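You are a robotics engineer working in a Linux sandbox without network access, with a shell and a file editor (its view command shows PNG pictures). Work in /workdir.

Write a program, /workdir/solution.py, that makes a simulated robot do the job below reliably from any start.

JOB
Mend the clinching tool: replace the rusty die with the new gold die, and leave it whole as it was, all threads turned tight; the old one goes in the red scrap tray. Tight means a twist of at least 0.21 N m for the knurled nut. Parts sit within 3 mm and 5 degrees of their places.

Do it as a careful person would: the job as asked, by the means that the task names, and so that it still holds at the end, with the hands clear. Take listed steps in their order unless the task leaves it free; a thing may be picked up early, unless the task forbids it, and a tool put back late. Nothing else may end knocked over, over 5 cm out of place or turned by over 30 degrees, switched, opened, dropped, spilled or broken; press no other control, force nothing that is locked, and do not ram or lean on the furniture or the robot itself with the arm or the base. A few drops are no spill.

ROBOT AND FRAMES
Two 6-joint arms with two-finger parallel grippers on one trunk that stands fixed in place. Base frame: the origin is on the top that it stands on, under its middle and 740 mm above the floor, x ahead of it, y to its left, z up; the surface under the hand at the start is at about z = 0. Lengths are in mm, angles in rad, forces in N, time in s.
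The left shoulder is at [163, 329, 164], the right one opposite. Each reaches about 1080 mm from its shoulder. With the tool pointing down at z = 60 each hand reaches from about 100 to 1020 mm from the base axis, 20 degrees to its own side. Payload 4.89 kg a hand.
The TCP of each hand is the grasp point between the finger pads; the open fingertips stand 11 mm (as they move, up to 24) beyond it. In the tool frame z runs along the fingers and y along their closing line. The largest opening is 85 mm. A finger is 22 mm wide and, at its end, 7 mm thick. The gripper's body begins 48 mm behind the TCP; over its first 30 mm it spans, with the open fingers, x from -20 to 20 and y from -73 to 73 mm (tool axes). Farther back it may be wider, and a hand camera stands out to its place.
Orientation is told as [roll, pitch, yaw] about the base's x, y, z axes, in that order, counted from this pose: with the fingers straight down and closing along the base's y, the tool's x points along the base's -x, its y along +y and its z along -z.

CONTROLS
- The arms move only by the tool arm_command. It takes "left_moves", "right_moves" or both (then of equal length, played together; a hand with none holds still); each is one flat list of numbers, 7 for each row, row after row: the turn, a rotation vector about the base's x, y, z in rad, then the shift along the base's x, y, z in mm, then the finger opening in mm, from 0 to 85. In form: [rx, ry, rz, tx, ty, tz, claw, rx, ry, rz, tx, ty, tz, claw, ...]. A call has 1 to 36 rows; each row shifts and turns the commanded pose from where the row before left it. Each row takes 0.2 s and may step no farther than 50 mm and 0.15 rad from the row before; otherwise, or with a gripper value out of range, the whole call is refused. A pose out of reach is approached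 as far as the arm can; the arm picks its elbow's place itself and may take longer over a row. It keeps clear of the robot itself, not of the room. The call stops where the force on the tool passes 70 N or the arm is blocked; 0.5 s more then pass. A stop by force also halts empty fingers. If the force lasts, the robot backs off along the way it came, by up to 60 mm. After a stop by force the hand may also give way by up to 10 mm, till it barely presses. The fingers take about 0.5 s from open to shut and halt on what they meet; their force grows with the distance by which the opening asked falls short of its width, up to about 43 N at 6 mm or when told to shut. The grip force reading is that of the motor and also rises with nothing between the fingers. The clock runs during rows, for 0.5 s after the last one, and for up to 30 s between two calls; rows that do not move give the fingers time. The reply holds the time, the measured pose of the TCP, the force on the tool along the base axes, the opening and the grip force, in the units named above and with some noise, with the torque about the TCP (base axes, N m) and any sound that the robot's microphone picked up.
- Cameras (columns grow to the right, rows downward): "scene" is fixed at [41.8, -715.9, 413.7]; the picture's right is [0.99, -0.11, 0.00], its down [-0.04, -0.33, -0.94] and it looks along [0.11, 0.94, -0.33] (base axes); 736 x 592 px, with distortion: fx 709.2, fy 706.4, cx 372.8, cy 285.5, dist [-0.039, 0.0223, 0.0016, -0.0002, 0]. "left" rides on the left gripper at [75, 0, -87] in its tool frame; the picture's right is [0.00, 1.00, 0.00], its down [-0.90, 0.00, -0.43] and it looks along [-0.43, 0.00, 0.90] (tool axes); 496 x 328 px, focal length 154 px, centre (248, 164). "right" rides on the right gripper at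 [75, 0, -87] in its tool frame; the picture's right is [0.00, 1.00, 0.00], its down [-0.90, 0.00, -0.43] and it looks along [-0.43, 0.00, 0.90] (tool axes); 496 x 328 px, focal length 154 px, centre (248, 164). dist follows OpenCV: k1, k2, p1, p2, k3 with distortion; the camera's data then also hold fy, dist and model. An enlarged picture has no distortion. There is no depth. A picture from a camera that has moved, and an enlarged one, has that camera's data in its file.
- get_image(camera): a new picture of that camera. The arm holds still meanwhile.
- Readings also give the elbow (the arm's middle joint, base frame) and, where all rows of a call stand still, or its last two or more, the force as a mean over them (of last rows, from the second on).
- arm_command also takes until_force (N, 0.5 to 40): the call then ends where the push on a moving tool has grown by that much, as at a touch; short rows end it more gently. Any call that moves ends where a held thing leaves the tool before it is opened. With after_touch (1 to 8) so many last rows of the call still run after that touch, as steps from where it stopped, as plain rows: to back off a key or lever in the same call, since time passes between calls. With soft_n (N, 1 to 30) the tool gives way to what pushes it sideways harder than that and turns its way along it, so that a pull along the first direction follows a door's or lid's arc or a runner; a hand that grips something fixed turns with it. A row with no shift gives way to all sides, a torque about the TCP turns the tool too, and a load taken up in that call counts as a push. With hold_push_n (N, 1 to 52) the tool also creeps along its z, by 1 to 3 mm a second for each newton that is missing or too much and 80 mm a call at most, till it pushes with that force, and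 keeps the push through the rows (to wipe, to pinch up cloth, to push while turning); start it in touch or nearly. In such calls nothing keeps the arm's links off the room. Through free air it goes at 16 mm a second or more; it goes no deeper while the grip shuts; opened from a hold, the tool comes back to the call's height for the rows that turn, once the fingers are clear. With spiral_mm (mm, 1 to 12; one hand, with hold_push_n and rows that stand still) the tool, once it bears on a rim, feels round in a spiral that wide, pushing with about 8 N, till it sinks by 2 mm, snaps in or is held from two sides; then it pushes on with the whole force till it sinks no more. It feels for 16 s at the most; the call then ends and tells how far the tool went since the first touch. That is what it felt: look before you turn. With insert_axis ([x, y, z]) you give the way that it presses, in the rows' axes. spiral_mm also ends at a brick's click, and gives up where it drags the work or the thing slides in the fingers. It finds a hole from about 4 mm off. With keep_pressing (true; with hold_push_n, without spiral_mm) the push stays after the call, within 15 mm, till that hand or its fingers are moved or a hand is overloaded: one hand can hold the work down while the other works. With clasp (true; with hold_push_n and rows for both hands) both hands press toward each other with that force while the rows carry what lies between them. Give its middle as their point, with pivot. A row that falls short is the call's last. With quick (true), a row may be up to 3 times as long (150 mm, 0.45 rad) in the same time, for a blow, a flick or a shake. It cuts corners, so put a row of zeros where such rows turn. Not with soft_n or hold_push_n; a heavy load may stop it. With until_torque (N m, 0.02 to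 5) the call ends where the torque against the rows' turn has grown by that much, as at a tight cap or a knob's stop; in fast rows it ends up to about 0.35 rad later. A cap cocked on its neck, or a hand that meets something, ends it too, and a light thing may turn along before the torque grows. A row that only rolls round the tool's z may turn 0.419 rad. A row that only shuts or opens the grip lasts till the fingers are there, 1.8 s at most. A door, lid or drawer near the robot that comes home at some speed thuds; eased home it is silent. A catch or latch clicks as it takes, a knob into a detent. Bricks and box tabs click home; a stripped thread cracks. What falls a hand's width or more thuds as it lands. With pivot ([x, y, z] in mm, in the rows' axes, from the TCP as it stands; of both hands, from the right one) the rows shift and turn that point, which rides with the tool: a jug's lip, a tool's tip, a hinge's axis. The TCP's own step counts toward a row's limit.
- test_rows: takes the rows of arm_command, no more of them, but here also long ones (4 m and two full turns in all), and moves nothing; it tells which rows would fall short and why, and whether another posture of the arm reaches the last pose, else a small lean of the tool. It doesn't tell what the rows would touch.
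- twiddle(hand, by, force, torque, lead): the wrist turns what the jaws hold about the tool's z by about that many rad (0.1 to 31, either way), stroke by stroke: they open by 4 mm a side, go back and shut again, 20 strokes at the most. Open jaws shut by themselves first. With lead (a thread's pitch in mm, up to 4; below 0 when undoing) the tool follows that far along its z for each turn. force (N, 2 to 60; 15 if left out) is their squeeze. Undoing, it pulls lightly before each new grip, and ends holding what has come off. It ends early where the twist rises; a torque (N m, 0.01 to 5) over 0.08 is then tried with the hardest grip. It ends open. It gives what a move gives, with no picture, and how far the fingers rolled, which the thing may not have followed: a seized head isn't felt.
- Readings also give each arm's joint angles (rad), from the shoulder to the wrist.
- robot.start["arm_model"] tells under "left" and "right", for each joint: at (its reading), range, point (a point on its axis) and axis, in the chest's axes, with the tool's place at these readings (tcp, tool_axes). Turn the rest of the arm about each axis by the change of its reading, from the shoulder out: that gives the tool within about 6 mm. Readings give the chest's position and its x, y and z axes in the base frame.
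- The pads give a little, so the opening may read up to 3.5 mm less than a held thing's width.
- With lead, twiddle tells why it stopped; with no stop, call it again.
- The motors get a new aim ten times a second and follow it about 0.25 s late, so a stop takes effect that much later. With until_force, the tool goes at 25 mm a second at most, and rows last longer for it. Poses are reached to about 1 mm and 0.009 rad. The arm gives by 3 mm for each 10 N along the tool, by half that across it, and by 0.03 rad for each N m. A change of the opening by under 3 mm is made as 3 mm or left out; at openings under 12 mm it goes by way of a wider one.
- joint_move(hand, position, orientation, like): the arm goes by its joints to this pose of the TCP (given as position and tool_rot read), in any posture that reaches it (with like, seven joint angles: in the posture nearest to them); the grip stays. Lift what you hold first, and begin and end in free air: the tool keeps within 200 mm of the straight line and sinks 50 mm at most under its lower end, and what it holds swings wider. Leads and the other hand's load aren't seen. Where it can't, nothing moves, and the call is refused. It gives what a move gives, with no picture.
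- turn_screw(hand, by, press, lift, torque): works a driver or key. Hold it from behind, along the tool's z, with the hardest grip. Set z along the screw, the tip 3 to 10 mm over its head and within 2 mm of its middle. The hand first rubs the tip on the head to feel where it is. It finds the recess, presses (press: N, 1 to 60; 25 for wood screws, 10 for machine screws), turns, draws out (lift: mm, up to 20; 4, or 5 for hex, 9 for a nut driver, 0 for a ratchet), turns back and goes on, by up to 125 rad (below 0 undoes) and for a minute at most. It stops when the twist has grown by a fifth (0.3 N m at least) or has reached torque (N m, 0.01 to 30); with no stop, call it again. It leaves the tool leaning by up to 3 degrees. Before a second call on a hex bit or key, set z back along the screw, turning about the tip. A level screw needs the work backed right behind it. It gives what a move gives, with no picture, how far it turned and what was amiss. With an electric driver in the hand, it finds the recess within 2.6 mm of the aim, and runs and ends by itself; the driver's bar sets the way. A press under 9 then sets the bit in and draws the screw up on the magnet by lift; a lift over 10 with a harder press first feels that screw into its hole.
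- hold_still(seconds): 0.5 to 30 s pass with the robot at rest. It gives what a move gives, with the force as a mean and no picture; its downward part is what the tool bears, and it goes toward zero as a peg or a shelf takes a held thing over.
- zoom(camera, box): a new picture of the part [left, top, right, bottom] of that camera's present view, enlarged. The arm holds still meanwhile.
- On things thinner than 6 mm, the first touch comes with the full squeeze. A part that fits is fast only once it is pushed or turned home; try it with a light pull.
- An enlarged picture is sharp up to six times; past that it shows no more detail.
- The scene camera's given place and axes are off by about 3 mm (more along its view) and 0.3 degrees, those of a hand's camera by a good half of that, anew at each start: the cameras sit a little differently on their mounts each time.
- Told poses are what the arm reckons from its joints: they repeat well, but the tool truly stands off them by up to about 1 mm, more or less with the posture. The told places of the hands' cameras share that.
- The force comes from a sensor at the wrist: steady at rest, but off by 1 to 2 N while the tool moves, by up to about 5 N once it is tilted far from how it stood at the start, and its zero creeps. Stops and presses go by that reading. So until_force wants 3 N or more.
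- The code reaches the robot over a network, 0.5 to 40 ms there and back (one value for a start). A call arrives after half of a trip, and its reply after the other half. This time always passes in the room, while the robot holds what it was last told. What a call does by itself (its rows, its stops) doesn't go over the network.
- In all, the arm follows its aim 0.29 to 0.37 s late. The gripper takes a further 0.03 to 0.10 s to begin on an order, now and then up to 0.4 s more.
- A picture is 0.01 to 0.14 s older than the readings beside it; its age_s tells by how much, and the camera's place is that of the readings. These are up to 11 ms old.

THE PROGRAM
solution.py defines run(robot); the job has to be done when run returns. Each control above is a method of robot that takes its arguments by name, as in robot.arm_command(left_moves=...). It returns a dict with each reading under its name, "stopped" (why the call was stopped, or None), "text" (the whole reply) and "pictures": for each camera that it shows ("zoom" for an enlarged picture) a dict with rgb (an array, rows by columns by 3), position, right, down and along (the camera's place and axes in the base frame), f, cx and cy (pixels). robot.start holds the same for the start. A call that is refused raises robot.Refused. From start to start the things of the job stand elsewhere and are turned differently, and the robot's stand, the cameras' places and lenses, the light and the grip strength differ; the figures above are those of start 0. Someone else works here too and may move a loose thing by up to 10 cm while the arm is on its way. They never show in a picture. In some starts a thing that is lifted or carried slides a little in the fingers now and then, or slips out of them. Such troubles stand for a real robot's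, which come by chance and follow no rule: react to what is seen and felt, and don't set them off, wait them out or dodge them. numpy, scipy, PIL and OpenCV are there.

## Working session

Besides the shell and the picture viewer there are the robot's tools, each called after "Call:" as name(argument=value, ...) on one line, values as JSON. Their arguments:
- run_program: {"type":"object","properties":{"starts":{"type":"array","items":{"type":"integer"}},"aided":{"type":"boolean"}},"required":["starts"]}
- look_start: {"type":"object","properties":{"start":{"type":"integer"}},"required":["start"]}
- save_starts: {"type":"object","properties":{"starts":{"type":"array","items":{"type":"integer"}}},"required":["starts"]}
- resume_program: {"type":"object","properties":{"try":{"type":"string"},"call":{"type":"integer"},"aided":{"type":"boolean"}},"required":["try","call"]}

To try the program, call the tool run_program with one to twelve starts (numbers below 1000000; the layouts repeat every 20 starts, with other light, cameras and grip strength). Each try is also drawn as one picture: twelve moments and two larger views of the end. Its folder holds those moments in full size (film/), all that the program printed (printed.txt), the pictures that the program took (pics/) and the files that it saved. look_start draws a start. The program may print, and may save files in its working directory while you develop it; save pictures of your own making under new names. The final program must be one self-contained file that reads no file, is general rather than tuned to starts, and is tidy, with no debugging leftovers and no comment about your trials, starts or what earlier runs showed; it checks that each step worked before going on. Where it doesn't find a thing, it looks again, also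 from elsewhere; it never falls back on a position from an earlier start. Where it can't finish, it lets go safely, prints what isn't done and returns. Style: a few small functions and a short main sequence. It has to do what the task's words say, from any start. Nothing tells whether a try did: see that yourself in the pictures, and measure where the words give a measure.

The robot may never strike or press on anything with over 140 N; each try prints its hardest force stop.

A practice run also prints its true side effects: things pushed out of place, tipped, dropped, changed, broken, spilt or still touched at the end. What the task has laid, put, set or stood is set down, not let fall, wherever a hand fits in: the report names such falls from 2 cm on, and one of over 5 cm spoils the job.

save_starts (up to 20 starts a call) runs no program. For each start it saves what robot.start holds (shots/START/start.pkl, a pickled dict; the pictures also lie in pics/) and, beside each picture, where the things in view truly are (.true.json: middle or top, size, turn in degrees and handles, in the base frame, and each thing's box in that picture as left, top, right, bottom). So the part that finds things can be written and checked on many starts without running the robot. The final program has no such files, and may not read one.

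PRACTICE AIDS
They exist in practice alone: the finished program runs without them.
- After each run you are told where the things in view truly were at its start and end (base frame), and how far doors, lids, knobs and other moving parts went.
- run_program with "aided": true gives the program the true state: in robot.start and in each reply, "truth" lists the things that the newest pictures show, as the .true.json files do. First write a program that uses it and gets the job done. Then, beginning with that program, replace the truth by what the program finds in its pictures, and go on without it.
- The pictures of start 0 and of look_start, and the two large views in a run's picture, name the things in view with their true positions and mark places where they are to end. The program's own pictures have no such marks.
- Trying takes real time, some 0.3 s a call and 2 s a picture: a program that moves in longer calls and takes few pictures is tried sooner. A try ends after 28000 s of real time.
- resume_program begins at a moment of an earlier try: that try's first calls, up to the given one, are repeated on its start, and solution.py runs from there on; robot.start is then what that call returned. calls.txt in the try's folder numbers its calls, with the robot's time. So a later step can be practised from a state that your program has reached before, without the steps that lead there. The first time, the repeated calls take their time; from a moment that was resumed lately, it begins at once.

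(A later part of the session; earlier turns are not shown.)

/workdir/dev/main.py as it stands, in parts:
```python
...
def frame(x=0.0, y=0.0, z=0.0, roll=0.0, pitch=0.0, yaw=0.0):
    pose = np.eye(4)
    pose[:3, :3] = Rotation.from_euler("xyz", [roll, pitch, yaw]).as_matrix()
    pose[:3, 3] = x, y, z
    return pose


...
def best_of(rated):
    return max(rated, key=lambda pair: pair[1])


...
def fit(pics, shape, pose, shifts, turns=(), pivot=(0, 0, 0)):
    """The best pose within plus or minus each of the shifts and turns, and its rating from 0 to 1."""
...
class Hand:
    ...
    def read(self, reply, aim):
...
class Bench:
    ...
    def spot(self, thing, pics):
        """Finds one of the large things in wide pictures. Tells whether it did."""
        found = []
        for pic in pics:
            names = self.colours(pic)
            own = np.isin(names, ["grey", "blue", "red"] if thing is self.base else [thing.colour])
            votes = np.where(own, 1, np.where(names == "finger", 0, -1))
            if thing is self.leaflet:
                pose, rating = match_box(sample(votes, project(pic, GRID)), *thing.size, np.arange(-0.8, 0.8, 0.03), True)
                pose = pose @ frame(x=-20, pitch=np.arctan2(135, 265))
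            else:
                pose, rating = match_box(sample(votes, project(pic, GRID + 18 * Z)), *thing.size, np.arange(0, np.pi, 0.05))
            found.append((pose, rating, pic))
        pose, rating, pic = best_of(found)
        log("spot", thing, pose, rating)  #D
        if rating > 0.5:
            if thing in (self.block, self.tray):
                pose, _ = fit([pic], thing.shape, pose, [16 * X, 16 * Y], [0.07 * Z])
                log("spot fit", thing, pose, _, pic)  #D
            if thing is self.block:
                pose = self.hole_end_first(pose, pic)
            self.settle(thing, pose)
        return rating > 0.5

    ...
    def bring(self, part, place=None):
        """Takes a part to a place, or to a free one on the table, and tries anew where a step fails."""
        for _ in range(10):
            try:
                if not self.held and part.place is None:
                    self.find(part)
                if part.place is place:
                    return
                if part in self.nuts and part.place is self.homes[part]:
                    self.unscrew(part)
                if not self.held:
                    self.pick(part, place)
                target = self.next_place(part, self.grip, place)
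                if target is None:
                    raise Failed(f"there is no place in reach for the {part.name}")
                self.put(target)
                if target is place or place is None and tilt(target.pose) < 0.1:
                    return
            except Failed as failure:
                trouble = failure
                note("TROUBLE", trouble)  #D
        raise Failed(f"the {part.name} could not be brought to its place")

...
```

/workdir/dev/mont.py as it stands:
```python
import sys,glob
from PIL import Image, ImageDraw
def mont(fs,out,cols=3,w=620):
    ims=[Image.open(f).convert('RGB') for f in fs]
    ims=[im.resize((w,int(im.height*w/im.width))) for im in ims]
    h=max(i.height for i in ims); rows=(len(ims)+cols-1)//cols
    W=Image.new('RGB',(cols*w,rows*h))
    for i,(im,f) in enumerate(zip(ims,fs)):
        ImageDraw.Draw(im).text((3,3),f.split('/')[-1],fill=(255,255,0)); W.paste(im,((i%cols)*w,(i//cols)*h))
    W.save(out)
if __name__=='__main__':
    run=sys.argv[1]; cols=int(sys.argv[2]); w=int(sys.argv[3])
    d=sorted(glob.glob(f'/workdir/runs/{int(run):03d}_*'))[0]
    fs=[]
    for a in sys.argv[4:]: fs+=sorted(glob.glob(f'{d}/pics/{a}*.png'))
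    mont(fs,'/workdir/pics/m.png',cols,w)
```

```bash
cd /workdir && cat dev/debug.py dev/build.py dev/ov.py dev/t4.py; ls runs dev
```

```text
# ================= development wrapper =================
import pickle as _pk, traceback as _tb
from PIL import Image as _Im
np.set_printoptions(precision=2, suppress=True, linewidth=200)
class _Spy:
    def __init__(s, robot):
        s._r = robot; s.start = robot.start; s.Refused = robot.Refused; s.last = robot.start; s.t = 0; s.n = 0; s.truth = []; s.stop = None; s.seen = {}
    def __getattr__(s, k):
        f = getattr(s._r, k)
        def g(**kw):
            r = f(**kw); s.n += 1
            if k != 'test_rows':
                s.last = r; s.t = r.get('t', s.t)
            if k == 'arm_command':
                s.stop = r['stopped']
                ex = [l for l in r['text'].split('\n') if l and not l.startswith(('left_', 'right_', 'chest', 't:', 'left joints', 'right joints', 'truth')) and 'as much as was asked' not in l]
                if ex: note('  !', [e[:170] for e in ex])
            if r.get('truth'): s.truth = r['truth']
            return r
        return g
SPY = None
_LOG = open('log.txt', 'w')
def note(*a):
    print(f'[{SPY.t:.0f}s #{SPY.n}]', *[round(x, 2) if isinstance(x, float) else x for x in a], file=_LOG, flush=True)
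_NAMES = {'tool': 'guide bridge', 'bridge': 'guide bridge', 'sleeve': 'red spring sleeve', 'first nut': 'knurled nut', 'second nut': 'knurled nut', 'scrap tray': 'red scrap tray'}
def log(tag, thing, pose, rating, pic=None, shape=None, ref=None, hand=None):
    c = [t for t in SPY.truth if t['name'] == _NAMES.get(thing.name, thing.name) and 'centre' in t]
    c = sorted(c, key=lambda t: norm(np.array(t['centre'][:2]) - pose[:2, 3]))[:1]
    tr = [(t['centre'][:2], t['foot_top_z'][0], t['yaw'], t['tilt']) for t in c]
    d = ''
    if ref is not None:
        R = np.eye(3) if hand is None else hand[:3, :3]
        d = f'd {(pose[:3, 3] - ref[:3, 3]) @ R} rot {Rotation.from_matrix(pose[:3, :3] @ ref[:3, :3].T).as_rotvec() @ R}'
    note(tag, thing.name, pose[:3, 3].round(1), f'yaw {np.degrees(heading(pose)):.1f}', f'tilt {np.degrees(tilt(pose)):.0f}' if tilt(pose) > .02 else '', f'r {rating:.2f}', d, *tr)
    if pic is not None:
        im = np.ascontiguousarray(pic['rgb']).copy()
        pts, _ = outline(shape or thing.shape, apply(inv(pose), pic['position']))
        for u, v in project(pic, apply(pose, pts)): cv2.circle(im, (int((u - .5) * 16), int((v - .5) * 16)), 14, (0, 255, 0), -1, cv2.LINE_AA, 4)
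        cv2.putText(im, f'{SPY.n} {tag} {thing.name} {rating:.2f}', (4, 18), 0, .6, (255, 255, 0), 2)
        _Im.fromarray(im).save(f'o{SPY.n:04d}.jpg', quality=85)
        _pk.dump(dict(pic={k: v for k, v in pic.items() if isinstance(k, str)}, pose=pose, ref=ref, hand=hand, name=thing.name, tag=tag, truth=tr), open(f'o{SPY.n:04d}.pkl', 'wb'))
def state(tag, hand, goal=None):
    note(tag, 'at', hand.at[:3].round(1), f'yaw {hand.at[5]:.2f}', '' if goal is None else f'off {(hand.at - goal)[:3].round(1)}', 'w', hand.width, 'F', hand.force, 'T', hand.twist, 'STOP' if SPY.stop else '')
_run = run
def run(robot):
    global SPY
    SPY = _Spy(robot)
    try:
        _run(SPY)
    except Exception:
        note(_tb.format_exc()); print(_tb.format_exc()[-400:])
    note('END')
def dump(bench, part, spot, pics):
    _pk.dump(dict(name=part.name, spot=spot, pics=[{k: v for k, v in p.items() if isinstance(k, str)} for p in pics], poses={t.name: t.pose for t in bench.things}, truth=SPY.truth), open(f'e{SPY.n:04d}.pkl', 'wb'))
import sys,re
s=open('/workdir/dev/main.py').read()
if sys.argv[1]=='dev': s+=open('/workdir/dev/debug.py').read()+''.join(open('/workdir/dev/'+f).read() for f in sys.argv[2:])
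else: s=''.join(l for l in s.splitlines(True) if not l.rstrip().endswith('#D'))
compile(s,'solution.py','exec'); open('/workdir/solution.py','w').write(s)
import sys,glob
sys.path.insert(0,'/workdir/dev')
from mont import mont
d=sorted(glob.glob(f'/workdir/runs/{int(sys.argv[1]):03d}_start{sys.argv[2]}'))[0]
fs=[]
for a in sys.argv[5:]:
    fs+=[f'{d}/o{int(a):04d}.jpg'] if a.isdigit() else sorted(glob.glob(f'{d}/{a}'))
mont(fs,'/workdir/pics/m.png',int(sys.argv[3]),int(sys.argv[4]))
import main as M, pickle, glob, json, numpy as np, time
np.set_printoptions(precision=1,suppress=True)
M.log=lambda *a,**k:None; M.note=lambda *a,**k: print('   ',*a)
class R: pass
for d in sorted(glob.glob('/workdir/runs/012_*')):
    T=json.load(open(d+'/T.json')); r=R(); r.start=pickle.load(open(f'/workdir/shots/{int(d[-2:])%20}/start.pkl','rb'))
    b=M.Bench(r); pics=[pickle.load(open(f'{d}/{n}.pkl','rb')) for n in('sA','sB')]
    pics=[dict(p,**{k:np.array(p[k]) for k in('position','right','down','along')}) for p in pics]
    for th,n in ((b.base,'guide bridge'),(b.leaflet,'leaflet'),(b.block,'parts block'),(b.tray,'red scrap tray')):
        t=time.time(); ok=b.spot(th,pics); P=th.pose
        c=P[:3,3] if th is not b.leaflet else P[:3,3]+96*np.array([np.cos(M.heading(P)),np.sin(M.heading(P)),0])
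        print(d[-2:],n,ok,(c-T[n]['centre'])[:2] if n in T else c, round(np.degrees(M.heading(P)),1),round(time.time()-t,1),end=' | ')
    print(); b.note_tool(b.base.pose)
    for p in pics: b.blobs(b.new_die,p); b.blobs(M.Thing('x','grey',(28,28),b.sleeve.shape),p)
    print(T['gold die']['centre'])
dev:
build.py
cal.pkl
debug.py
e1.py
e2.py
e3.py
e4.py
e5.py
e6.py
e7.py
e8.py
e9.py
lib0.py
lib1.py
main.py
main_v1.py
mont.py
ov.py
shapes.py
t1.py
t2.py
t3.py
t4.py
t5.py
vis.py

runs:
002_start1
003_start9
004_start1
005_start1
006_start1
007_start10
008_start3
009_start0
010_start0
011_start0
012_start22
012_start26
012_start29
012_start30
012_start33
012_start34
013_start21
013_start25
```

View /workdir/start0/pics/000_scene.png

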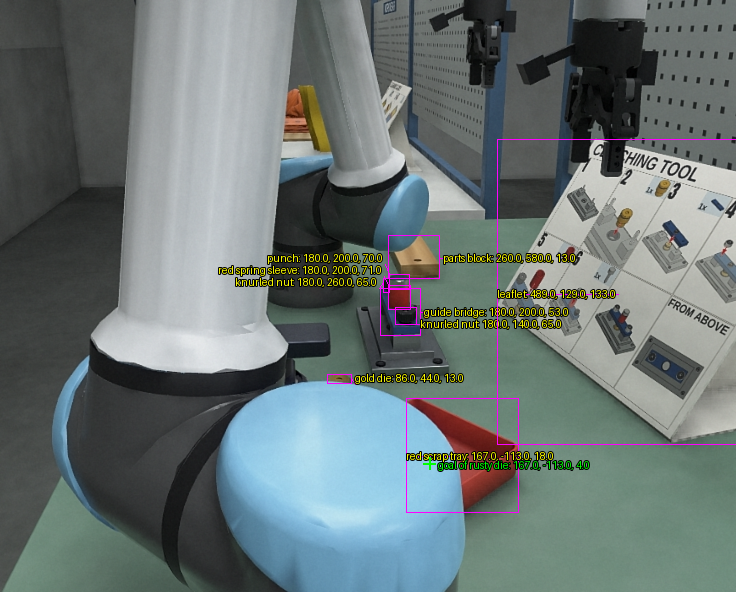

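```bash
cd /workdir && python3 - <<'E'
import re
s=open('dev/main.py').read()
s=s.replace("""                pose, _ = fit([pic], thing.shape, pose, [16 * X, 16 * Y], [0.07 * Z])
""","""                pose, _ = best_of([fit([pic], thing.shape, pose @ frame(yaw=yaw), [20 * X, 20 * Y], [0.07 * Z])
                                   for yaw in (0, np.pi / 2)])
""")
s=s.replace("""                if part.place is place:
                    return
""","""                if place and part.place is place:
                    return
""")
open('dev/main.py','w').write(s)
E
cd dev && python3 t4.py 2>&1 | grep -v blobs
```

```text
22 guide bridge True [ 2. -2.] 88.8 1.3 | 22 leaflet True [-2.1 16. ] 2.3 0.8 | 22 parts block True [1.6 0.8] 89.6 1.2 | 22 red scrap tray True [ 4.5 -7.2] 126.9 1.3 | 
[176.0, 104.0, 13.0]
26 guide bridge True [-4. -3.] 91.7 1.2 | 26 leaflet True [-2.1  8. ] 2.3 0.9 | 26 parts block True [-1.2  0.4] 89.6 1.1 | 26 red scrap tray True [-2.5 -2.3] 75.6 1.5 | 
[421.0, 174.0, 13.0]
29 guide bridge True [ 4. -1.] 88.8 1.3 | 29 leaflet True [-0.2  3.3] 4.0 0.8 | 29 parts block True [ 3.6 -5.8] 89.6 1.1 | 29 red scrap tray True [ 171.8 -259.     0. ] 120.5 1.5 | 
[193.0, 352.0, 13.0]
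30 guide bridge True [0. 2.] 91.7 1.2 | 30 leaflet True [-2.1 20. ] 2.3 0.8 | 30 parts block True [0.  1.5] 90.0 1.2 | 30 red scrap tray True [-0.  1.] 101.0 1.5 | 
[15.0, 276.0, 13.0]
33 guide bridge True [0. 3.] 88.8 1.2 | 33 leaflet True [-1.8  6.6] 12.6 0.8 | 33 parts block True [2.8 2.2] 90.3 1.2 | 33 red scrap tray True [0.3 5.8] 116.2 1.4 | 
[201.0, 142.0, 13.0]
34 guide bridge True [-4.  3.] 88.8 1.2 | 34 leaflet True [-3.   3.5] -1.1 0.8 | 34 parts block True [ 0.9 -0.5] 89.5 1.2 | 34 red scrap tray True [ 230.  -291.4    0. ] 127.2 1.6 | 
[289.0, 242.0, 13.0]
```

```bash
cd /workdir && python3 dev/build.py dev
```

```text
(no output)
```

Call:
run_program(starts=[25,22,30,33], aided=true)

```text
start 25: the program ran to its end; ended at 611 s after 417 calls; force stops 0; side effects: none; picture: runs/014_start25/film.png
truly, at the start (base frame, mm): gold die middle [365.0, 273.0, 13.0], turned -151.0 degrees; guide bridge middle [280.0, 150.0, 53.0], turned -90.0 degrees; red spring sleeve middle [280.0, 150.0, 71.0], turned -90.0 degrees; punch middle [280.0, 150.0, 70.0], turned -90.0 degrees; knurled nut middle [280.0, 210.0, 65.0], turned -90.0 degrees; knurled nut middle [280.0, 90.0, 65.0], turned -90.0 degrees; rusty die middle [280.0, 150.0, 27.0], turned -90.0 degrees; red scrap tray top [270.0, -239.0, 4.0], turned -82.0 degrees; leaflet middle [518.0, 129.0, 133.0], turned -89.0 degrees; parts block middle [360.0, 530.0, 13.0], turned -90.0 degrees; red scrap tray middle [270.0, -239.0, 18.0], turned -82.0 degrees
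truly, at the end (base frame, mm): gold die middle [280.0, 150.0, 27.0], turned -121.0 degrees; guide bridge middle [280.0, 150.0, 53.0], turned -90.0 degrees; red spring sleeve middle [279.0, 149.0, 71.0], turned -90.0 degrees; punch middle [280.0, 150.0, 70.0], turned -90.0 degrees; knurled nut middle [280.0, 210.0, 64.0], turned -37.0 degrees; knurled nut middle [280.0, 90.0, 64.0], turned -29.0 degrees; rusty die middle [272.0, -238.0, 17.0], turned -114.0 degrees; red scrap tray top [270.0, -239.0, 4.0], turned -82.0 degrees; leaflet middle [518.0, 129.0, 133.0], turned -89.0 degrees
The tool is mended.

start 22: the program ran to its end; ended at 596 s after 377 calls; force stops 0; side effects: none; picture: runs/014_start22/film.png
truly, at the start (base frame, mm): guide bridge middle [280.0, 50.0, 53.0], turned -90.0 degrees; red spring sleeve middle [280.0, 50.0, 71.0], turned -90.0 degrees; punch middle [280.0, 50.0, 70.0], turned -90.0 degrees; knurled nut middle [280.0, 110.0, 65.0], turned -90.0 degrees; knurled nut middle [280.0, -10.0, 65.0], turned -90.0 degrees; rusty die middle [280.0, 50.0, 27.0], turned -90.0 degrees; red scrap tray top [418.0, -339.0, 4.0], turned -53.0 degrees; leaflet middle [483.0, 50.0, 133.0], turned -87.0 degrees; red scrap tray middle [418.0, -339.0, 18.0], turned -53.0 degrees; parts block middle [360.0, 430.0, 13.0], turned -90.0 degrees
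truly, at the end (base frame, mm): gold die middle [280.0, 50.0, 27.0], turned -127.0 degrees; guide bridge middle [281.0, 50.0, 53.0], turned -90.0 degrees; red spring sleeve middle [280.0, 50.0, 71.0], turned -90.0 degrees; punch middle [281.0, 50.0, 70.0], turned -90.0 degrees; knurled nut middle [280.0, 110.0, 64.0], turned -27.0 degrees; knurled nut middle [280.0, -10.0, 64.0], turned -31.0 degrees; rusty die middle [418.0, -340.0, 17.0], turned -113.0 degrees; leaflet middle [483.0, 50.0, 133.0], turned -87.0 degrees
The tool is mended.

start 30: the program ran to its end; ended at 622 s after 451 calls; force stops 0; side effects: none; picture: runs/014_start30/film.png
truly, at the start (base frame, mm): gold die middle [15.0, 276.0, 13.0], turned -108.0 degrees; guide bridge middle [180.0, 100.0, 53.0], turned -90.0 degrees; red spring sleeve middle [180.0, 100.0, 71.0], turned -90.0 degrees; punch middle [180.0, 100.0, 70.0], turned -90.0 degrees; knurled nut middle [180.0, 160.0, 65.0], turned -90.0 degrees; knurled nut middle [180.0, 40.0, 65.0], turned -90.0 degrees; red scrap tray top [218.0, -243.0, 4.0], turned -80.0 degrees; red scrap tray middle [218.0, -243.0, 18.0], turned -80.0 degrees; parts block middle [260.0, 480.0, 13.0], turned -90.0 degrees
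truly, at the end (base frame, mm): guide bridge middle [180.0, 100.0, 53.0], turned -90.0 degrees; red spring sleeve middle [180.0, 99.0, 71.0], turned -89.0 degrees; punch middle [180.0, 100.0, 70.0], turned -89.0 degrees; knurled nut middle [180.0, 160.0, 64.0], turned -29.0 degrees; knurled nut middle [180.0, 40.0, 64.0], turned -33.0 degrees; rusty die middle [218.0, -244.0, 17.0], turned -111.0 degrees; red scrap tray top [218.0, -243.0, 4.0], turned -80.0 degrees; leaflet middle [375.0, 109.0, 133.0], turned -88.0 degrees; red scrap tray middle [218.0, -243.0, 18.0], turned -80.0 degrees
The tool is mended.

start 33: the program ran to its end; ended at 608 s after 395 calls; force stops 0; side effects: none; picture: runs/014_start33/film.png
truly, at the start (base frame, mm): gold die middle [201.0, 142.0, 13.0], turned 90.0 degrees; guide bridge middle [180.0, 0.0, 53.0], turned -90.0 degrees; red spring sleeve middle [180.0, 0.0, 71.0], turned -90.0 degrees; punch middle [180.0, 0.0, 70.0], turned -90.0 degrees; knurled nut middle [180.0, 60.0, 65.0], turned -90.0 degrees; knurled nut middle [180.0, -60.0, 65.0], turned -90.0 degrees; red scrap tray top [283.0, -321.0, 4.0], turned -64.0 degrees; leaflet middle [457.0, 64.0, 133.0], turned -77.0 degrees; red scrap tray middle [283.0, -321.0, 18.0], turned -64.0 degrees
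truly, at the end (base frame, mm): guide bridge middle [180.0, 0.0, 53.0], turned -90.0 degrees; red spring sleeve middle [180.0, -1.0, 71.0], turned -90.0 degrees; punch middle [180.0, 0.0, 70.0], turned -90.0 degrees; knurled nut middle [180.0, 60.0, 64.0], turned -27.0 degrees; knurled nut middle [180.0, -60.0, 64.0], turned -30.0 degrees; rusty die middle [283.0, -321.0, 17.0], turned -94.0 degrees; red scrap tray top [283.0, -321.0, 4.0], turned -64.0 degrees; leaflet middle [457.0, 64.0, 133.0], turned -77.0 degrees; red scrap tray middle [283.0, -321.0, 18.0], turned -64.0 degrees
The tool is mended.
```

```bash
cd /workdir && cat runs/014_start25/log.txt | cut -c1-230
```

```text
[0s #0] ===== move the left arm aside
[9s #2] ===== find the things
[17s #6] spot tool [279. 150.   0.] yaw 88.8  r 0.89  ([280.0, 150.0], 44.0, -90.0, 0)
[17s #6] spot leaflet [421.  152.8   0. ] yaw 0.6 tilt 27 r 0.85  ([518.0, 129.0], 0.0, -89.0, 0)
[17s #6] spot parts block [360. 519.   0.] yaw 88.8  r 0.76 
[17s #6] spot fit parts block [360.3 533.3   0. ] yaw 89.6  r 0.68 
[17s #6] spot scrap tray [ 267. -234.    0.] yaw 91.7  r 0.73 
[17s #6] spot fit scrap tray [ 269.8 -241.8    0. ] yaw 95.7  r 0.58 
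[17s #6] blobs gold die [(array([370., 278.]), 58)]
[17s #6] ===== measure the tool
[26s #8] tool tool [279.5 150.6   3.5] yaw 90.0  r 0.61  ([280.0, 150.0], 44.0, -90.0, 0)
[33s #10] tool tool [279.6 149.3   3.5] yaw 90.1  r 0.61  ([280.0, 150.0], 44.0, -90.0, 0)
[33s #10] camera [ 0.03 -0.66 -3.47]
[33s #10] ===== take out the punch
[38s #26] pick punch lean -0.3 at [279.51 145.99 135.7   -0.    -0.3    1.57]
[38s #27] measure punch [279.6 150.3  42.5] yaw 90.0  r 0.55 d [0.03 0.34 0.  ] rot [0. 0. 0.] ([280.0, 150.0], 43.0, -90.0, 0)
[42s #30] gripped at [280.1 146.4 112.3] yaw 1.57 off [ 0.5 -0.   0.6] w 28.1 F [-0.3 -0.6  1.2] T -0.06 
[45s #31] lifted at [280.1 146.5 167.6] yaw 1.57  w 28.1 F [-0.6 -0.3 -1.2] T -0.05 
[50s #35] confirm parts block [360.2 530.    0. ] yaw 89.6  r 0.83 d [-0.11 -3.39  0.  ] rot [0. 0. 0.] ([360.0, 530.0], 0.0, -90.0, 0)
[50s #36] kept punch [358.  457.8  37.6] yaw 89.9  r 0.60 d [ 0.04  0.5  -0.  ] rot [0. 0. 0.] ([359.0, 457.0], 38.0, -90.0, 0)
[50s #36] slid punch [358.  458.   37.4] yaw 89.9  r 0.60 d [ 0.2   0.48 -0.26] rot [-0. -0. -0.] ([359.0, 457.0], 38.0, -90.0, 0)
[54s #38] lowered at [360.  451.2  74.6] yaw 1.56 off [-0.2  0.1 -0.2] w 28.1 F [-0.6 -0.9  0.9] T -0.04 STOP
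[56s #41] measure punch [359.7 454.6   5. ] yaw 89.6  r 0.55 d [-0.   -0.36  0.  ] rot [0. 0. 0.] ([360.0, 455.0], 5.0, -91.0, 0)
[56s #41] ===== take off the sleeve
[61s #44] pick sleeve lean 0 at [279.36 150.2  121.47   0.    -0.     1.57]
[61s #45] measure sleeve [279.8 150.2  56. ] yaw 90.0  r 0.71 d [0.25 0.29 0.  ] rot [0. 0. 0.] ([280.0, 150.0], 56.0, -90.0, 0)
[65s #48] gripped at [279.6 150.4  88.2] yaw 1.57 off [-0.2  0.2  0.7] w 28.4 F [-0.5 -0.2  0.3] T -0.01 
[67s #49] lifted at [279.7 150.2 105. ] yaw 1.57  w 28.4 F [-0.3 -0.5 -0.6] T -0.04 
[70s #53] kept sleeve [164.8 150.7  12.1] yaw 89.8  r 0.54 d [ 0.37  0.56 -0.  ] rot [0. 0. 0.] ([166.0, 150.0], 12.0, -90.0, 0)
[70s #53] slid sleeve [164.8 150.4  12.5] yaw 89.8  r 0.55 d [0.08 0.55 0.36] rot [ 0.  0. -0.] ([166.0, 150.0], 12.0, -90.0, 0)
[72s #55] lowered at [166.  150.1  32.1] yaw 1.57 off [ 0.4  0.3 -0.1] w 28.4 F [ 0.2 -0.5  0.8] T -0.01 STOP
[75s #58] measure sleeve [165.6 150.    0. ] yaw 90.0  r 0.71 d [ 0.64 -0.01  0.  ] rot [0. 0. 0.] ([166.0, 150.0], 0.0, -90.0, 0)
[75s #58] ===== take off the first nut
[88s #64] undone at [280.   89.7  86.1] yaw 3.73  w 27.1 F [ 0.1  0.  -0.3] T -0.07 
[98s #69] undone at [279.7  89.9  86.1] yaw 3.72  w 27.7 F [ 0.2 -0.2 -0.3] T -0.04 
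[109s #74] undone at [280.1  90.1  86.1] yaw 3.73  w 28.1 F [ 0.2 -0.3 -0.2] T -0.06 
[120s #79] undone at [280.   90.1  85.7] yaw 3.73  w 27.7 F [ 2.9 -1.9 -0.5] T -0.03 
[130s #84] undone at [280.   89.8  86.8] yaw 3.72  w 27.1 F [ 2.8 -1.9 -0.5] T -0.07 
[142s #90] undone at [280.1  90.2  87.1] yaw 3.72  w 27.7 F [ 2.3  2.6 -0.8] T -0.05 
[152s #95] undone at [279.2  89.6  86.7] yaw 3.72  w 27.7 F [0.  0.2 0.1] T -0.03 
[163s #102] pick first nut lean 0 at [279.51  89.79 116.59   0.    -0.     1.57]
[163s #103] measure first nut [279.6  89.9  64. ] yaw 90.0  r 0.53 d [-0.03 -0.03  0.  ] rot [0. 0. 0.] ([280.0, 90.0], 64.0, -3.0, 0)
[167s #106] gripped at [280.2  90.   90.5] yaw 1.57 off [0.6 0.1 0.5] w 28.1 F [2.1 0.  1.7] T -0.04 
[169s #107] lifted at [279.5  90.  110.8] yaw 1.57  w 28.1 F [-0.5 -0.3 -0.9] T -0.04 
[172s #111] kept first nut [164.3 226.9  11.8] yaw 90.1  r 0.54 d [ 0.1   0.18 -0.  ] rot [0. 0. 0.] ([164.0, 227.0], 11.0, -3.0, 0)
[172s #111] slid first nut [164.2 227.4  11.4] yaw 90.1  r 0.55 d [ 0.56  0.21 -0.41] rot [-0.   -0.01 -0.  ] ([164.0, 227.0], 11.0, -3.0, 0)
[175s #113] lowered at [165.  228.1  27.1] yaw 1.56 off [-0.2  0.1  0.6] w 28.1 F [-0.3 -0.9  1.4] T -0.03 STOP
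[177s #116] measure first nut [164.6 228.5   0. ] yaw 90.0  r 0.51 d [-0.38  0.45  0.  ] rot [0. 0. 0.] ([165.0, 228.0], 0.0, -3.0, 0)
[177s #116] ===== take off the second nut
[190s #122] undone at [280.  210.1  86.2] yaw 3.84  w 27.1 F [-0.8  0.6 -0.1] T -0.05 
[200s #127] undone at [280.3 210.3  86.6] yaw 3.83  w 28.1 F [ 0.8 -0.8  0.2] T -0.06 
[212s #133] undone at [280.2 210.1  86.6] yaw 3.83  w 27.7 F [ 3.   1.8 -1. ] T -0.06 
[224s #139] undone at [280.  209.8  86.3] yaw 3.84  w 27.1 F [ 2.4 -3.  -0.3] T -0.07 
[235s #144] undone at [280.  210.   86.9] yaw 3.83  w 27.7 F [ 2.2 -1.6 -0.1] T -0.06 
[247s #150] undone at [280. 210.  87.] yaw 3.83  w 27.7 F [ 1.9 -1.9 -0.1] T -0.05 
[258s #156] undone at [279.7 210.3  86.7] yaw 3.83  w 27.1 F [-0.1  0.   0.1] T -0.03 
[269s #163] pick second nut lean 0 at [279.56 209.88 116.47   0.     0.     1.57]
[269s #164] measure second nut [279.5 209.9  64. ] yaw 90.0  r 0.54 d [-0.04 -0.02  0.  ] rot [0. 0. 0.] ([280.0, 210.0], 64.0, -4.0, 0)
[273s #167] gripped at [279.8 209.6  90.4] yaw 1.57 off [ 0.3 -0.3  0.4] w 28.1 F [-0.1 -0.3  0.4] T -0.02 
[274s #168] lifted at [279.6 209.8 110.3] yaw 1.57  w 28.1 F [-0.2 -0.2 -1.3] T -0.04 
[279s #172] kept second nut [278.9 -23.7  11.6] yaw 90.0  r 0.50 d [ 0.05  0.37 -0.  ] rot [0. 0. 0.] ([279.0, -24.0], 11.0, -12.0, 0)
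[279s #172] slid second nut [278.9 -23.3  11.3] yaw 90.0  r 0.51 d [ 0.47  0.35 -0.35] rot [-0.   -0.01 -0.  ] ([279.0, -24.0], 11.0, -12.0, 0)
[281s #174] lowered at [279.9 -24.2  27.1] yaw 1.57 off [0.5 0.1 0.7] w 27.1 F [-0.3  0.1  0.5] T -0.02 STOP
[284s #177] measure second nut [279.5 -23.9   0. ] yaw 90.0  r 0.50 d [0.5  0.09 0.  ] rot [0. 0. 0.] ([280.0, -24.0], 0.0, -12.0, 0)
[284s #177] ===== take off the bridge
[287s #180] pick bridge lean 0 at [279.57 149.79  91.59  -0.    -0.     1.57]
[287s #181] measure bridge [279.6 150.1  44. ] yaw 90.1  r 0.66 d [0.02 0.23 0.  ] rot [0. 0. 0.] ([280.0, 150.0], 44.0, -90.0, 0)
[292s #184] gripped at [279.3 149.9  69.5] yaw 1.57 off [-0.3 -0.2  0. ] w 36.0 F [-0.3 -0.3  0.2] T -0.02 
[294s #185] lifted at [279.8 149.7 109.5] yaw 1.57  w 36.0 F [-0.1 -0.1 -5.5] T -0.04 
[298s #189] kept bridge [ 86.5 170.9  11.6] yaw 90.3  r 0.65 d [-0.26  0.32 -0.  ] rot [0. 0. 0.] ([87.0, 171.0], 11.0, -90.0, 0)
[298s #189] slid bridge [ 86.5 170.5  12.3] yaw 90.3  r 0.66 d [-0.64  0.34  0.69] rot [-0.    0.01  0.  ] ([87.0, 171.0], 11.0, -90.0, 0)
[300s #191] lowered at [ 87.3 171.8  25.6] yaw 1.57 off [-0.   0.8  0.1] w 36.0 F [-0.4 -1.3 -2.3] T -0.05 STOP
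[303s #194] measure bridge [ 87.  172.2   0. ] yaw 90.1  r 0.66 d [0.03 1.23 0.  ] rot [0. 0. 0.] ([87.0, 172.0], 0.0, -90.0, 0)
[303s #194] ===== scrap the rusty die
[306s #197] pick rusty die lean 0 at [279.9  149.7   75.35  -0.     0.     1.57]
[306s #198] measure rusty die [279.6 150.3  14. ] yaw 90.0  r 0.53 d [0.08 0.42 0.  ] rot [0. 0. 0.] ([280.0, 150.0], 14.0, -90.0, 0)
[310s #201] gripped at [279.7 149.8  48.6] yaw 1.58 off [ 0.1 -0.5  0.6] w 28.1 F [-1.  -0.3  0.2] T -0.03 
[312s #202] lifted at [279.6 149.5  68.6] yaw 1.57  w 28.1 F [-0.4 -0.4 -1.7] T -0.03 
[318s #206] confirm scrap tray [ 271. -238.    0.] yaw 95.7  r 0.44 d [1.22 3.86 0.  ] rot [0. 0. 0.] ([270.0, -239.0], 0.0, -82.0, 0)
[318s #207] kept rusty die [ 267.5 -241.1   46.8] yaw 65.8  r 0.50 d [-0.36  0.61  0.  ] rot [0. 0. 0.] ([268.0, -241.0], 46.0, -114.0, 1)
[318s #207] slid rusty die [ 267.3 -241.5   47.2] yaw 65.8  r 0.50 d [-0.86  0.65  0.41] rot [ 0.    0.01 -0.  ] ([268.0, -241.0], 46.0, -114.0, 1)
[322s #209] lowered at [ 271.7 -238.4   38.8] yaw 1.15 off [ 0.2 -0.   0.2] w 28.1 F [ 0.  -0.6  1. ] T -0.01 STOP
[324s #212] measure rusty die [ 271.4 -237.7    4. ] yaw 95.7  r 0.51 d [0.44 0.31 0.  ] rot [0. 0. 0.] ([272.0, -238.0], 4.0, -114.0, 0)
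[324s #212] ===== seat the gold die
[332s #215] pick gold die lean 0 at [370.19 277.7   61.41   0.     0.     1.05]
[332s #216] measure gold die [364.9 272.9   0. ] yaw 0.0  r 0.58 d [-5.27 -4.79  0.  ] rot [0. 0. 0.] ([365.0, 273.0], 0.0, -151.0, 0)
[336s #219] gripped at [364.8 272.6  34.3] yaw 1.05 off [-0.1 -0.3  0.3] w 28.1 F [-1.3 -0.2  0.7] T -0.02 
[338s #220] lifted at [364.8 272.6  47. ] yaw 1.05  w 28.1 F [-0.2 -0.4 -1.5] T -0.05 
[341s #224] kept gold die [279.6 150.   34.4] yaw 89.9  r 0.61 d [ 0.21  0.22 -0.  ] rot [0. 0. 0.] ([280.0, 150.0], 34.0, -121.0, 1)
[341s #224] slid gold die [279.6 149.   35.3] yaw 89.9  r 0.62 d [-0.83  0.18  0.91] rot [0.   0.01 0.  ] ([280.0, 150.0], 34.0, -121.0, 1)
[344s #226] lowered at [279.7 149.9  48.1] yaw 1.57 off [-0.1  0.5 -0.2] w 28.1 F [-0.4 -0.6  0.7] T -0.01 STOP
[346s #229] measure gold die [279.7 150.3  14. ] yaw 90.0  r 0.61 d [0.16 0.42 0.  ] rot [0. 0. 0.] ([280.0, 150.0], 14.0, -121.0, 0)
[346s #229] ===== put on the bridge
[350s #232] pick bridge lean 0 at [ 87.05 171.7   47.53   0.     0.     1.57]
[350s #233] measure bridge [ 87.2 172.1   0. ] yaw 89.9  r 0.65 d [ 0.16 -0.09  0.  ] rot [ 0.  0. -0.] ([87.0, 172.0], 0.0, -90.0, 0)
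[354s #236] gripped at [ 87.6 171.9  25.9] yaw 1.57 off [ 0.4 -0.2  0.4] w 36.0 F [-0.3 -1.7  0.1] T -0.07 
[355s #237] lifted at [ 87.3 171.4  38. ] yaw 1.57  w 36.0 F [-0.3 -0.9 -5.2] T -0.03 
[359s #241] kept bridge [279.4 150.1  83.9] yaw 90.2  r 0.71 d [-0.16  0.31  0.  ] rot [0. 0. 0.] ([280.0, 149.0], 84.0, -90.0, 0)
[359s #241] slid bridge [279.4 149.6  84.6] yaw 90.2  r 0.72 d [-0.6   0.33  0.69] rot [-0.  0.  0.] ([280.0, 149.0], 84.0, -90.0, 0)
[363s #243] lowered at [279.7 150.   69.7] yaw 1.57 off [-0.2  0.2 -0.2] w 36.0 F [-1.2 -1.2 -0.3] T -0.08 STOP
[365s #246] measure bridge [279.4 149.9  44. ] yaw 90.2  r 0.66 d [-0.15 -0.03  0.  ] rot [0. 0. 0.] ([280.0, 150.0], 44.0, -90.0, 0)
[365s #246] ===== tighten the first nut
[368s #249] pick first nut lean 0 at [164.59 228.35  52.47   0.     0.     1.57]
[368s #250] measure first nut [164.8 228.2   0. ] yaw 90.0  r 0.52 d [ 0.2  -0.21  0.  ] rot [0. 0. 0.] ([165.0, 228.0], 0.0, -3.0, 0)
[373s #253] gripped at [164.3 228.   26.1] yaw 1.57 off [-0.5 -0.2  0.1] w 28.1 F [-0.4 -0.4  1.2] T -0.02 
[374s #254] lifted at [164.6 228.4  38.3] yaw 1.57  w 28.1 F [-0.1 -0.3 -1.3] T -0.04 
[378s #258] kept first nut [280.   89.4  83.7] yaw 90.0  r 0.57 d [-0.14  0.31  0.  ] rot [0. 0. 0.] ([280.0, 89.0], 84.0, -4.0, 1)
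[378s #258] slid first nut [280.   89.4  83.9] yaw 90.0  r 0.58 d [-0.14  0.31  0.23] rot [ 0.   -0.01 -0.  ] ([280.0, 89.0], 84.0, -4.0, 1)
[381s #260] lowered at [279.9  89.9  89.3] yaw 1.57 off [-0.   0.1 -0.8] w 28.1 F [-1.1 -1.   0.6] T -0.01 STOP
[383s #263] measure first nut [279.7  89.8  64. ] yaw 90.0  r 0.53 d [ 0.06 -0.16  0.  ] rot [0. 0. 0.] ([280.0, 90.0], 64.0, -4.0, 0)
[394s #269] done up at [279.9  89.6  83.9] yaw -1.88  w 27.7 F [-1.2 -0.3  0. ] T 0.01 
[404s #273] done up at [279.8  89.7  83.9] yaw -1.88  w 27.7 F [-0.2 -1.   0. ] T 0.0 
[415s #277] done up at [279.8  89.8  84.1] yaw -1.89  w 27.1 F [-0.9 -1.3  3.2] T 0.01 
[424s #281] done up at [280.1  89.6  84.2] yaw -1.88  w 27.7 F [-1.  -0.7  0.5] T 0.01 
[434s #285] done up at [280.   89.9  83.8] yaw -1.88  w 28.1 F [-0.8 -1.1 -0.1] T -0.02 
[443s #289] done up at [279.9  89.7  84.5] yaw -1.89  w 27.1 F [-0.9 -1.1  3.6] T 0.01 
[452s #293]   ! ['stopped in row 13 (right hand): the torque grew by the amount asked; the commanded pose is now the measured one']
[452s #293] seated at [280.2  89.7  84.1] yaw -0.72  w 27.1 F [-0.4 -0.8  0.1] T -0.44 STOP
[460s #301] twists [np.float64(0.15), np.float64(0.28), np.float64(0.42), np.float64(0.42)]
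[462s #304] measure first nut [279.3  89.4  56.7] yaw 90.0  r 0.46 d [-0.3  -0.5   0.66] rot [0. 0. 0.] ([280.0, 90.0], 56.0, -29.0, 0)
[462s #304] ===== tighten the second nut
[465s #307] pick second nut lean 0 at [279.44 -24.12  52.32   0.     0.     1.57]
[465s #308] measure second nut [279.4 -24.1   0. ] yaw 90.0  r 0.51 d [-0.06 -0.19  0.  ] rot [0. 0. 0.] ([280.0, -24.0], 0.0, -12.0, 0)
[470s #311] gripped at [279.7 -24.4  25.9] yaw 1.57 off [ 0.3 -0.3 -0.1] w 27.1 F [-0.2 -1.1  0.4] T -0.02 
[471s #312] lifted at [279.6 -24.3  37.7] yaw 1.57  w 27.1 F [-0.1 -1.1 -1. ] T -0.03 
[475s #316] kept second nut [279.1 210.9  83.2] yaw 90.1  r 0.55 d [0.47 0.51 0.  ] rot [0. 0. 0.] ([279.0, 210.0], 83.0, -13.0, 0)
[475s #316] slid second nut [279.1 210.8  83.7] yaw 90.1  r 0.57 d [0.31 0.5  0.46] rot [-0.   -0.01  0.  ] ([279.0, 210.0], 83.0, -13.0, 0)
[478s #318] lowered at [280.1 209.4  89.6] yaw 1.57 off [ 0.1  0.3 -0.3] w 27.1 F [-0.2 -0.8  1.3] T 0.0 STOP
[480s #321] measure second nut [279.8 209.9  64. ] yaw 90.0  r 0.54 d [ 0.29 -0.04  0.  ] rot [0. 0. 0.] ([280.0, 210.0], 64.0, -13.0, 0)
[492s #327] done up at [280.  209.3  83.8] yaw -1.76  w 27.7 F [-1.6 -1.2  0.2] T -0.01 
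[502s #332] done up at [280.  209.7  84.3] yaw -1.77  w 27.1 F [-0.3 -1.7  3.3] T -0.01 
[513s #336] done up at [279.9 209.7  83.7] yaw -1.77  w 27.7 F [-0.3 -0.9  0.7] T -0.02 
[522s #340] done up at [280.1 209.5  83.9] yaw -1.77  w 27.7 F [-0.9 -2.2  3. ] T -0.01 
[532s #344] done up at [280.2 209.7  84.2] yaw -1.78  w 27.1 F [-0.8 -1.9  3.6] T 0.02 
[542s #348] done up at [279.9 209.5  83.9] yaw -1.76  w 27.7 F [-1.2 -1.6  0.5] T 0.01 
[551s #352]   ! ['stopped in row 12 (right hand): the torque grew by the amount asked; the commanded pose is now the measured one']
[551s #352] seated at [280.3 210.   83.8] yaw -0.38  w 28.1 F [ 0.  -1.5  1. ] T -0.14 STOP
[564s #366] twists [np.float64(0.07), np.float64(0.11), np.float64(0.1), np.float64(0.21), np.float64(0.19), np.float64(0.24), np.float64(0.27), np.float64(0.32), np.float64(0.34), np.float64(0.4)]
[567s #369] measure second nut [279.6 209.9  56.5] yaw 90.0  r 0.47 d [0.14 0.02 0.46] rot [0. 0. 0.] ([280.0, 210.0], 56.0, -37.0, 0)
[567s #369] ===== put on the sleeve
[570s #372] pick sleeve lean 0 at [164.9  149.5   65.44  -0.     0.     1.57]
[570s #373] measure sleeve [165.6 149.7   0. ] yaw 90.0  r 0.72 d [ 0.01 -0.29  0.  ] rot [0. 0. 0.] ([166.0, 150.0], 0.0, -90.0, 0)
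[575s #376] gripped at [165.3 150.1  30.9] yaw 1.57 off [-0.3  0.4 -0.6] w 28.4 F [ 0.3 -1.4  0.9] T -0.02 
[576s #377] lifted at [165.1 150.3  42.4] yaw 1.57  w 28.4 F [-0.3 -1.1  0. ] T -0.05 
[579s #381] kept sleeve [279.3 149.8  73. ] yaw 90.1  r 0.54 d [0.06 0.16 0.  ] rot [0. 0. 0.] ([279.0, 149.0], 73.0, -90.0, 0)
[579s #381] slid sleeve [279.3 149.   73.9] yaw 90.1  r 0.56 d [-0.7   0.1   0.86] rot [ 0.  0. -0.] ([279.0, 149.0], 73.0, -90.0, 0)
[581s #383] lowered at [279.5 150.3  86.9] yaw 1.57 off [-0.2  0.  -0. ] w 28.4 F [ 0.2 -1.1  1.7] T -0.04 STOP
[584s #386] measure sleeve [279.1 149.7  56. ] yaw 90.0  r 0.70 d [-0.41 -0.2   0.  ] rot [0. 0. 0.] ([279.0, 149.0], 56.0, -90.0, 0)
[584s #386] ===== put in the punch
[589s #401] pick punch lean -0.3 at [360.3  450.62  98.32   0.    -0.3    1.56]
[589s #402] measure punch [359.9 454.9   5. ] yaw 89.6  r 0.56 d [0.21 0.31 0.  ] rot [0. 0. 0.] ([360.0, 455.0], 5.0, -91.0, 0)
[594s #405] gripped at [360.4 451.5  74.8] yaw 1.57 off [0.5 0.4 0.6] w 28.1 F [-0.5 -1.3  2. ] T -0.03 
[596s #406] lifted at [360.4 451.4 107.7] yaw 1.57  w 28.1 F [-0.6 -1.3 -0.1] T -0.08 
[600s #410] kept punch [278.2 150.8  98.2] yaw 89.6  r 0.52 d [ 0.13  0.54 -0.  ] rot [0. 0. 0.] ([278.0, 150.0], 98.0, -91.0, 1)
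[600s #410] slid punch [278.2 150.3  98.4] yaw 89.6  r 0.52 d [-0.3   0.54  0.31] rot [-0.    0.01 -0.  ] ([278.0, 150.0], 98.0, -91.0, 1)
[605s #412] lowered at [280.5 147.2 112.4] yaw 1.57 off [0.4 0.8 0.1] w 28.1 F [-0.4 -2.1  2.1] T -0.07 STOP
[608s #415] measure punch [279.4 150.5  42.5] yaw 90.0  r 0.55 d [-0.2   0.57  0.  ] rot [0. 0. 0.] ([280.0, 150.0], 43.0, -90.0, 0)
[611s #417] END
```

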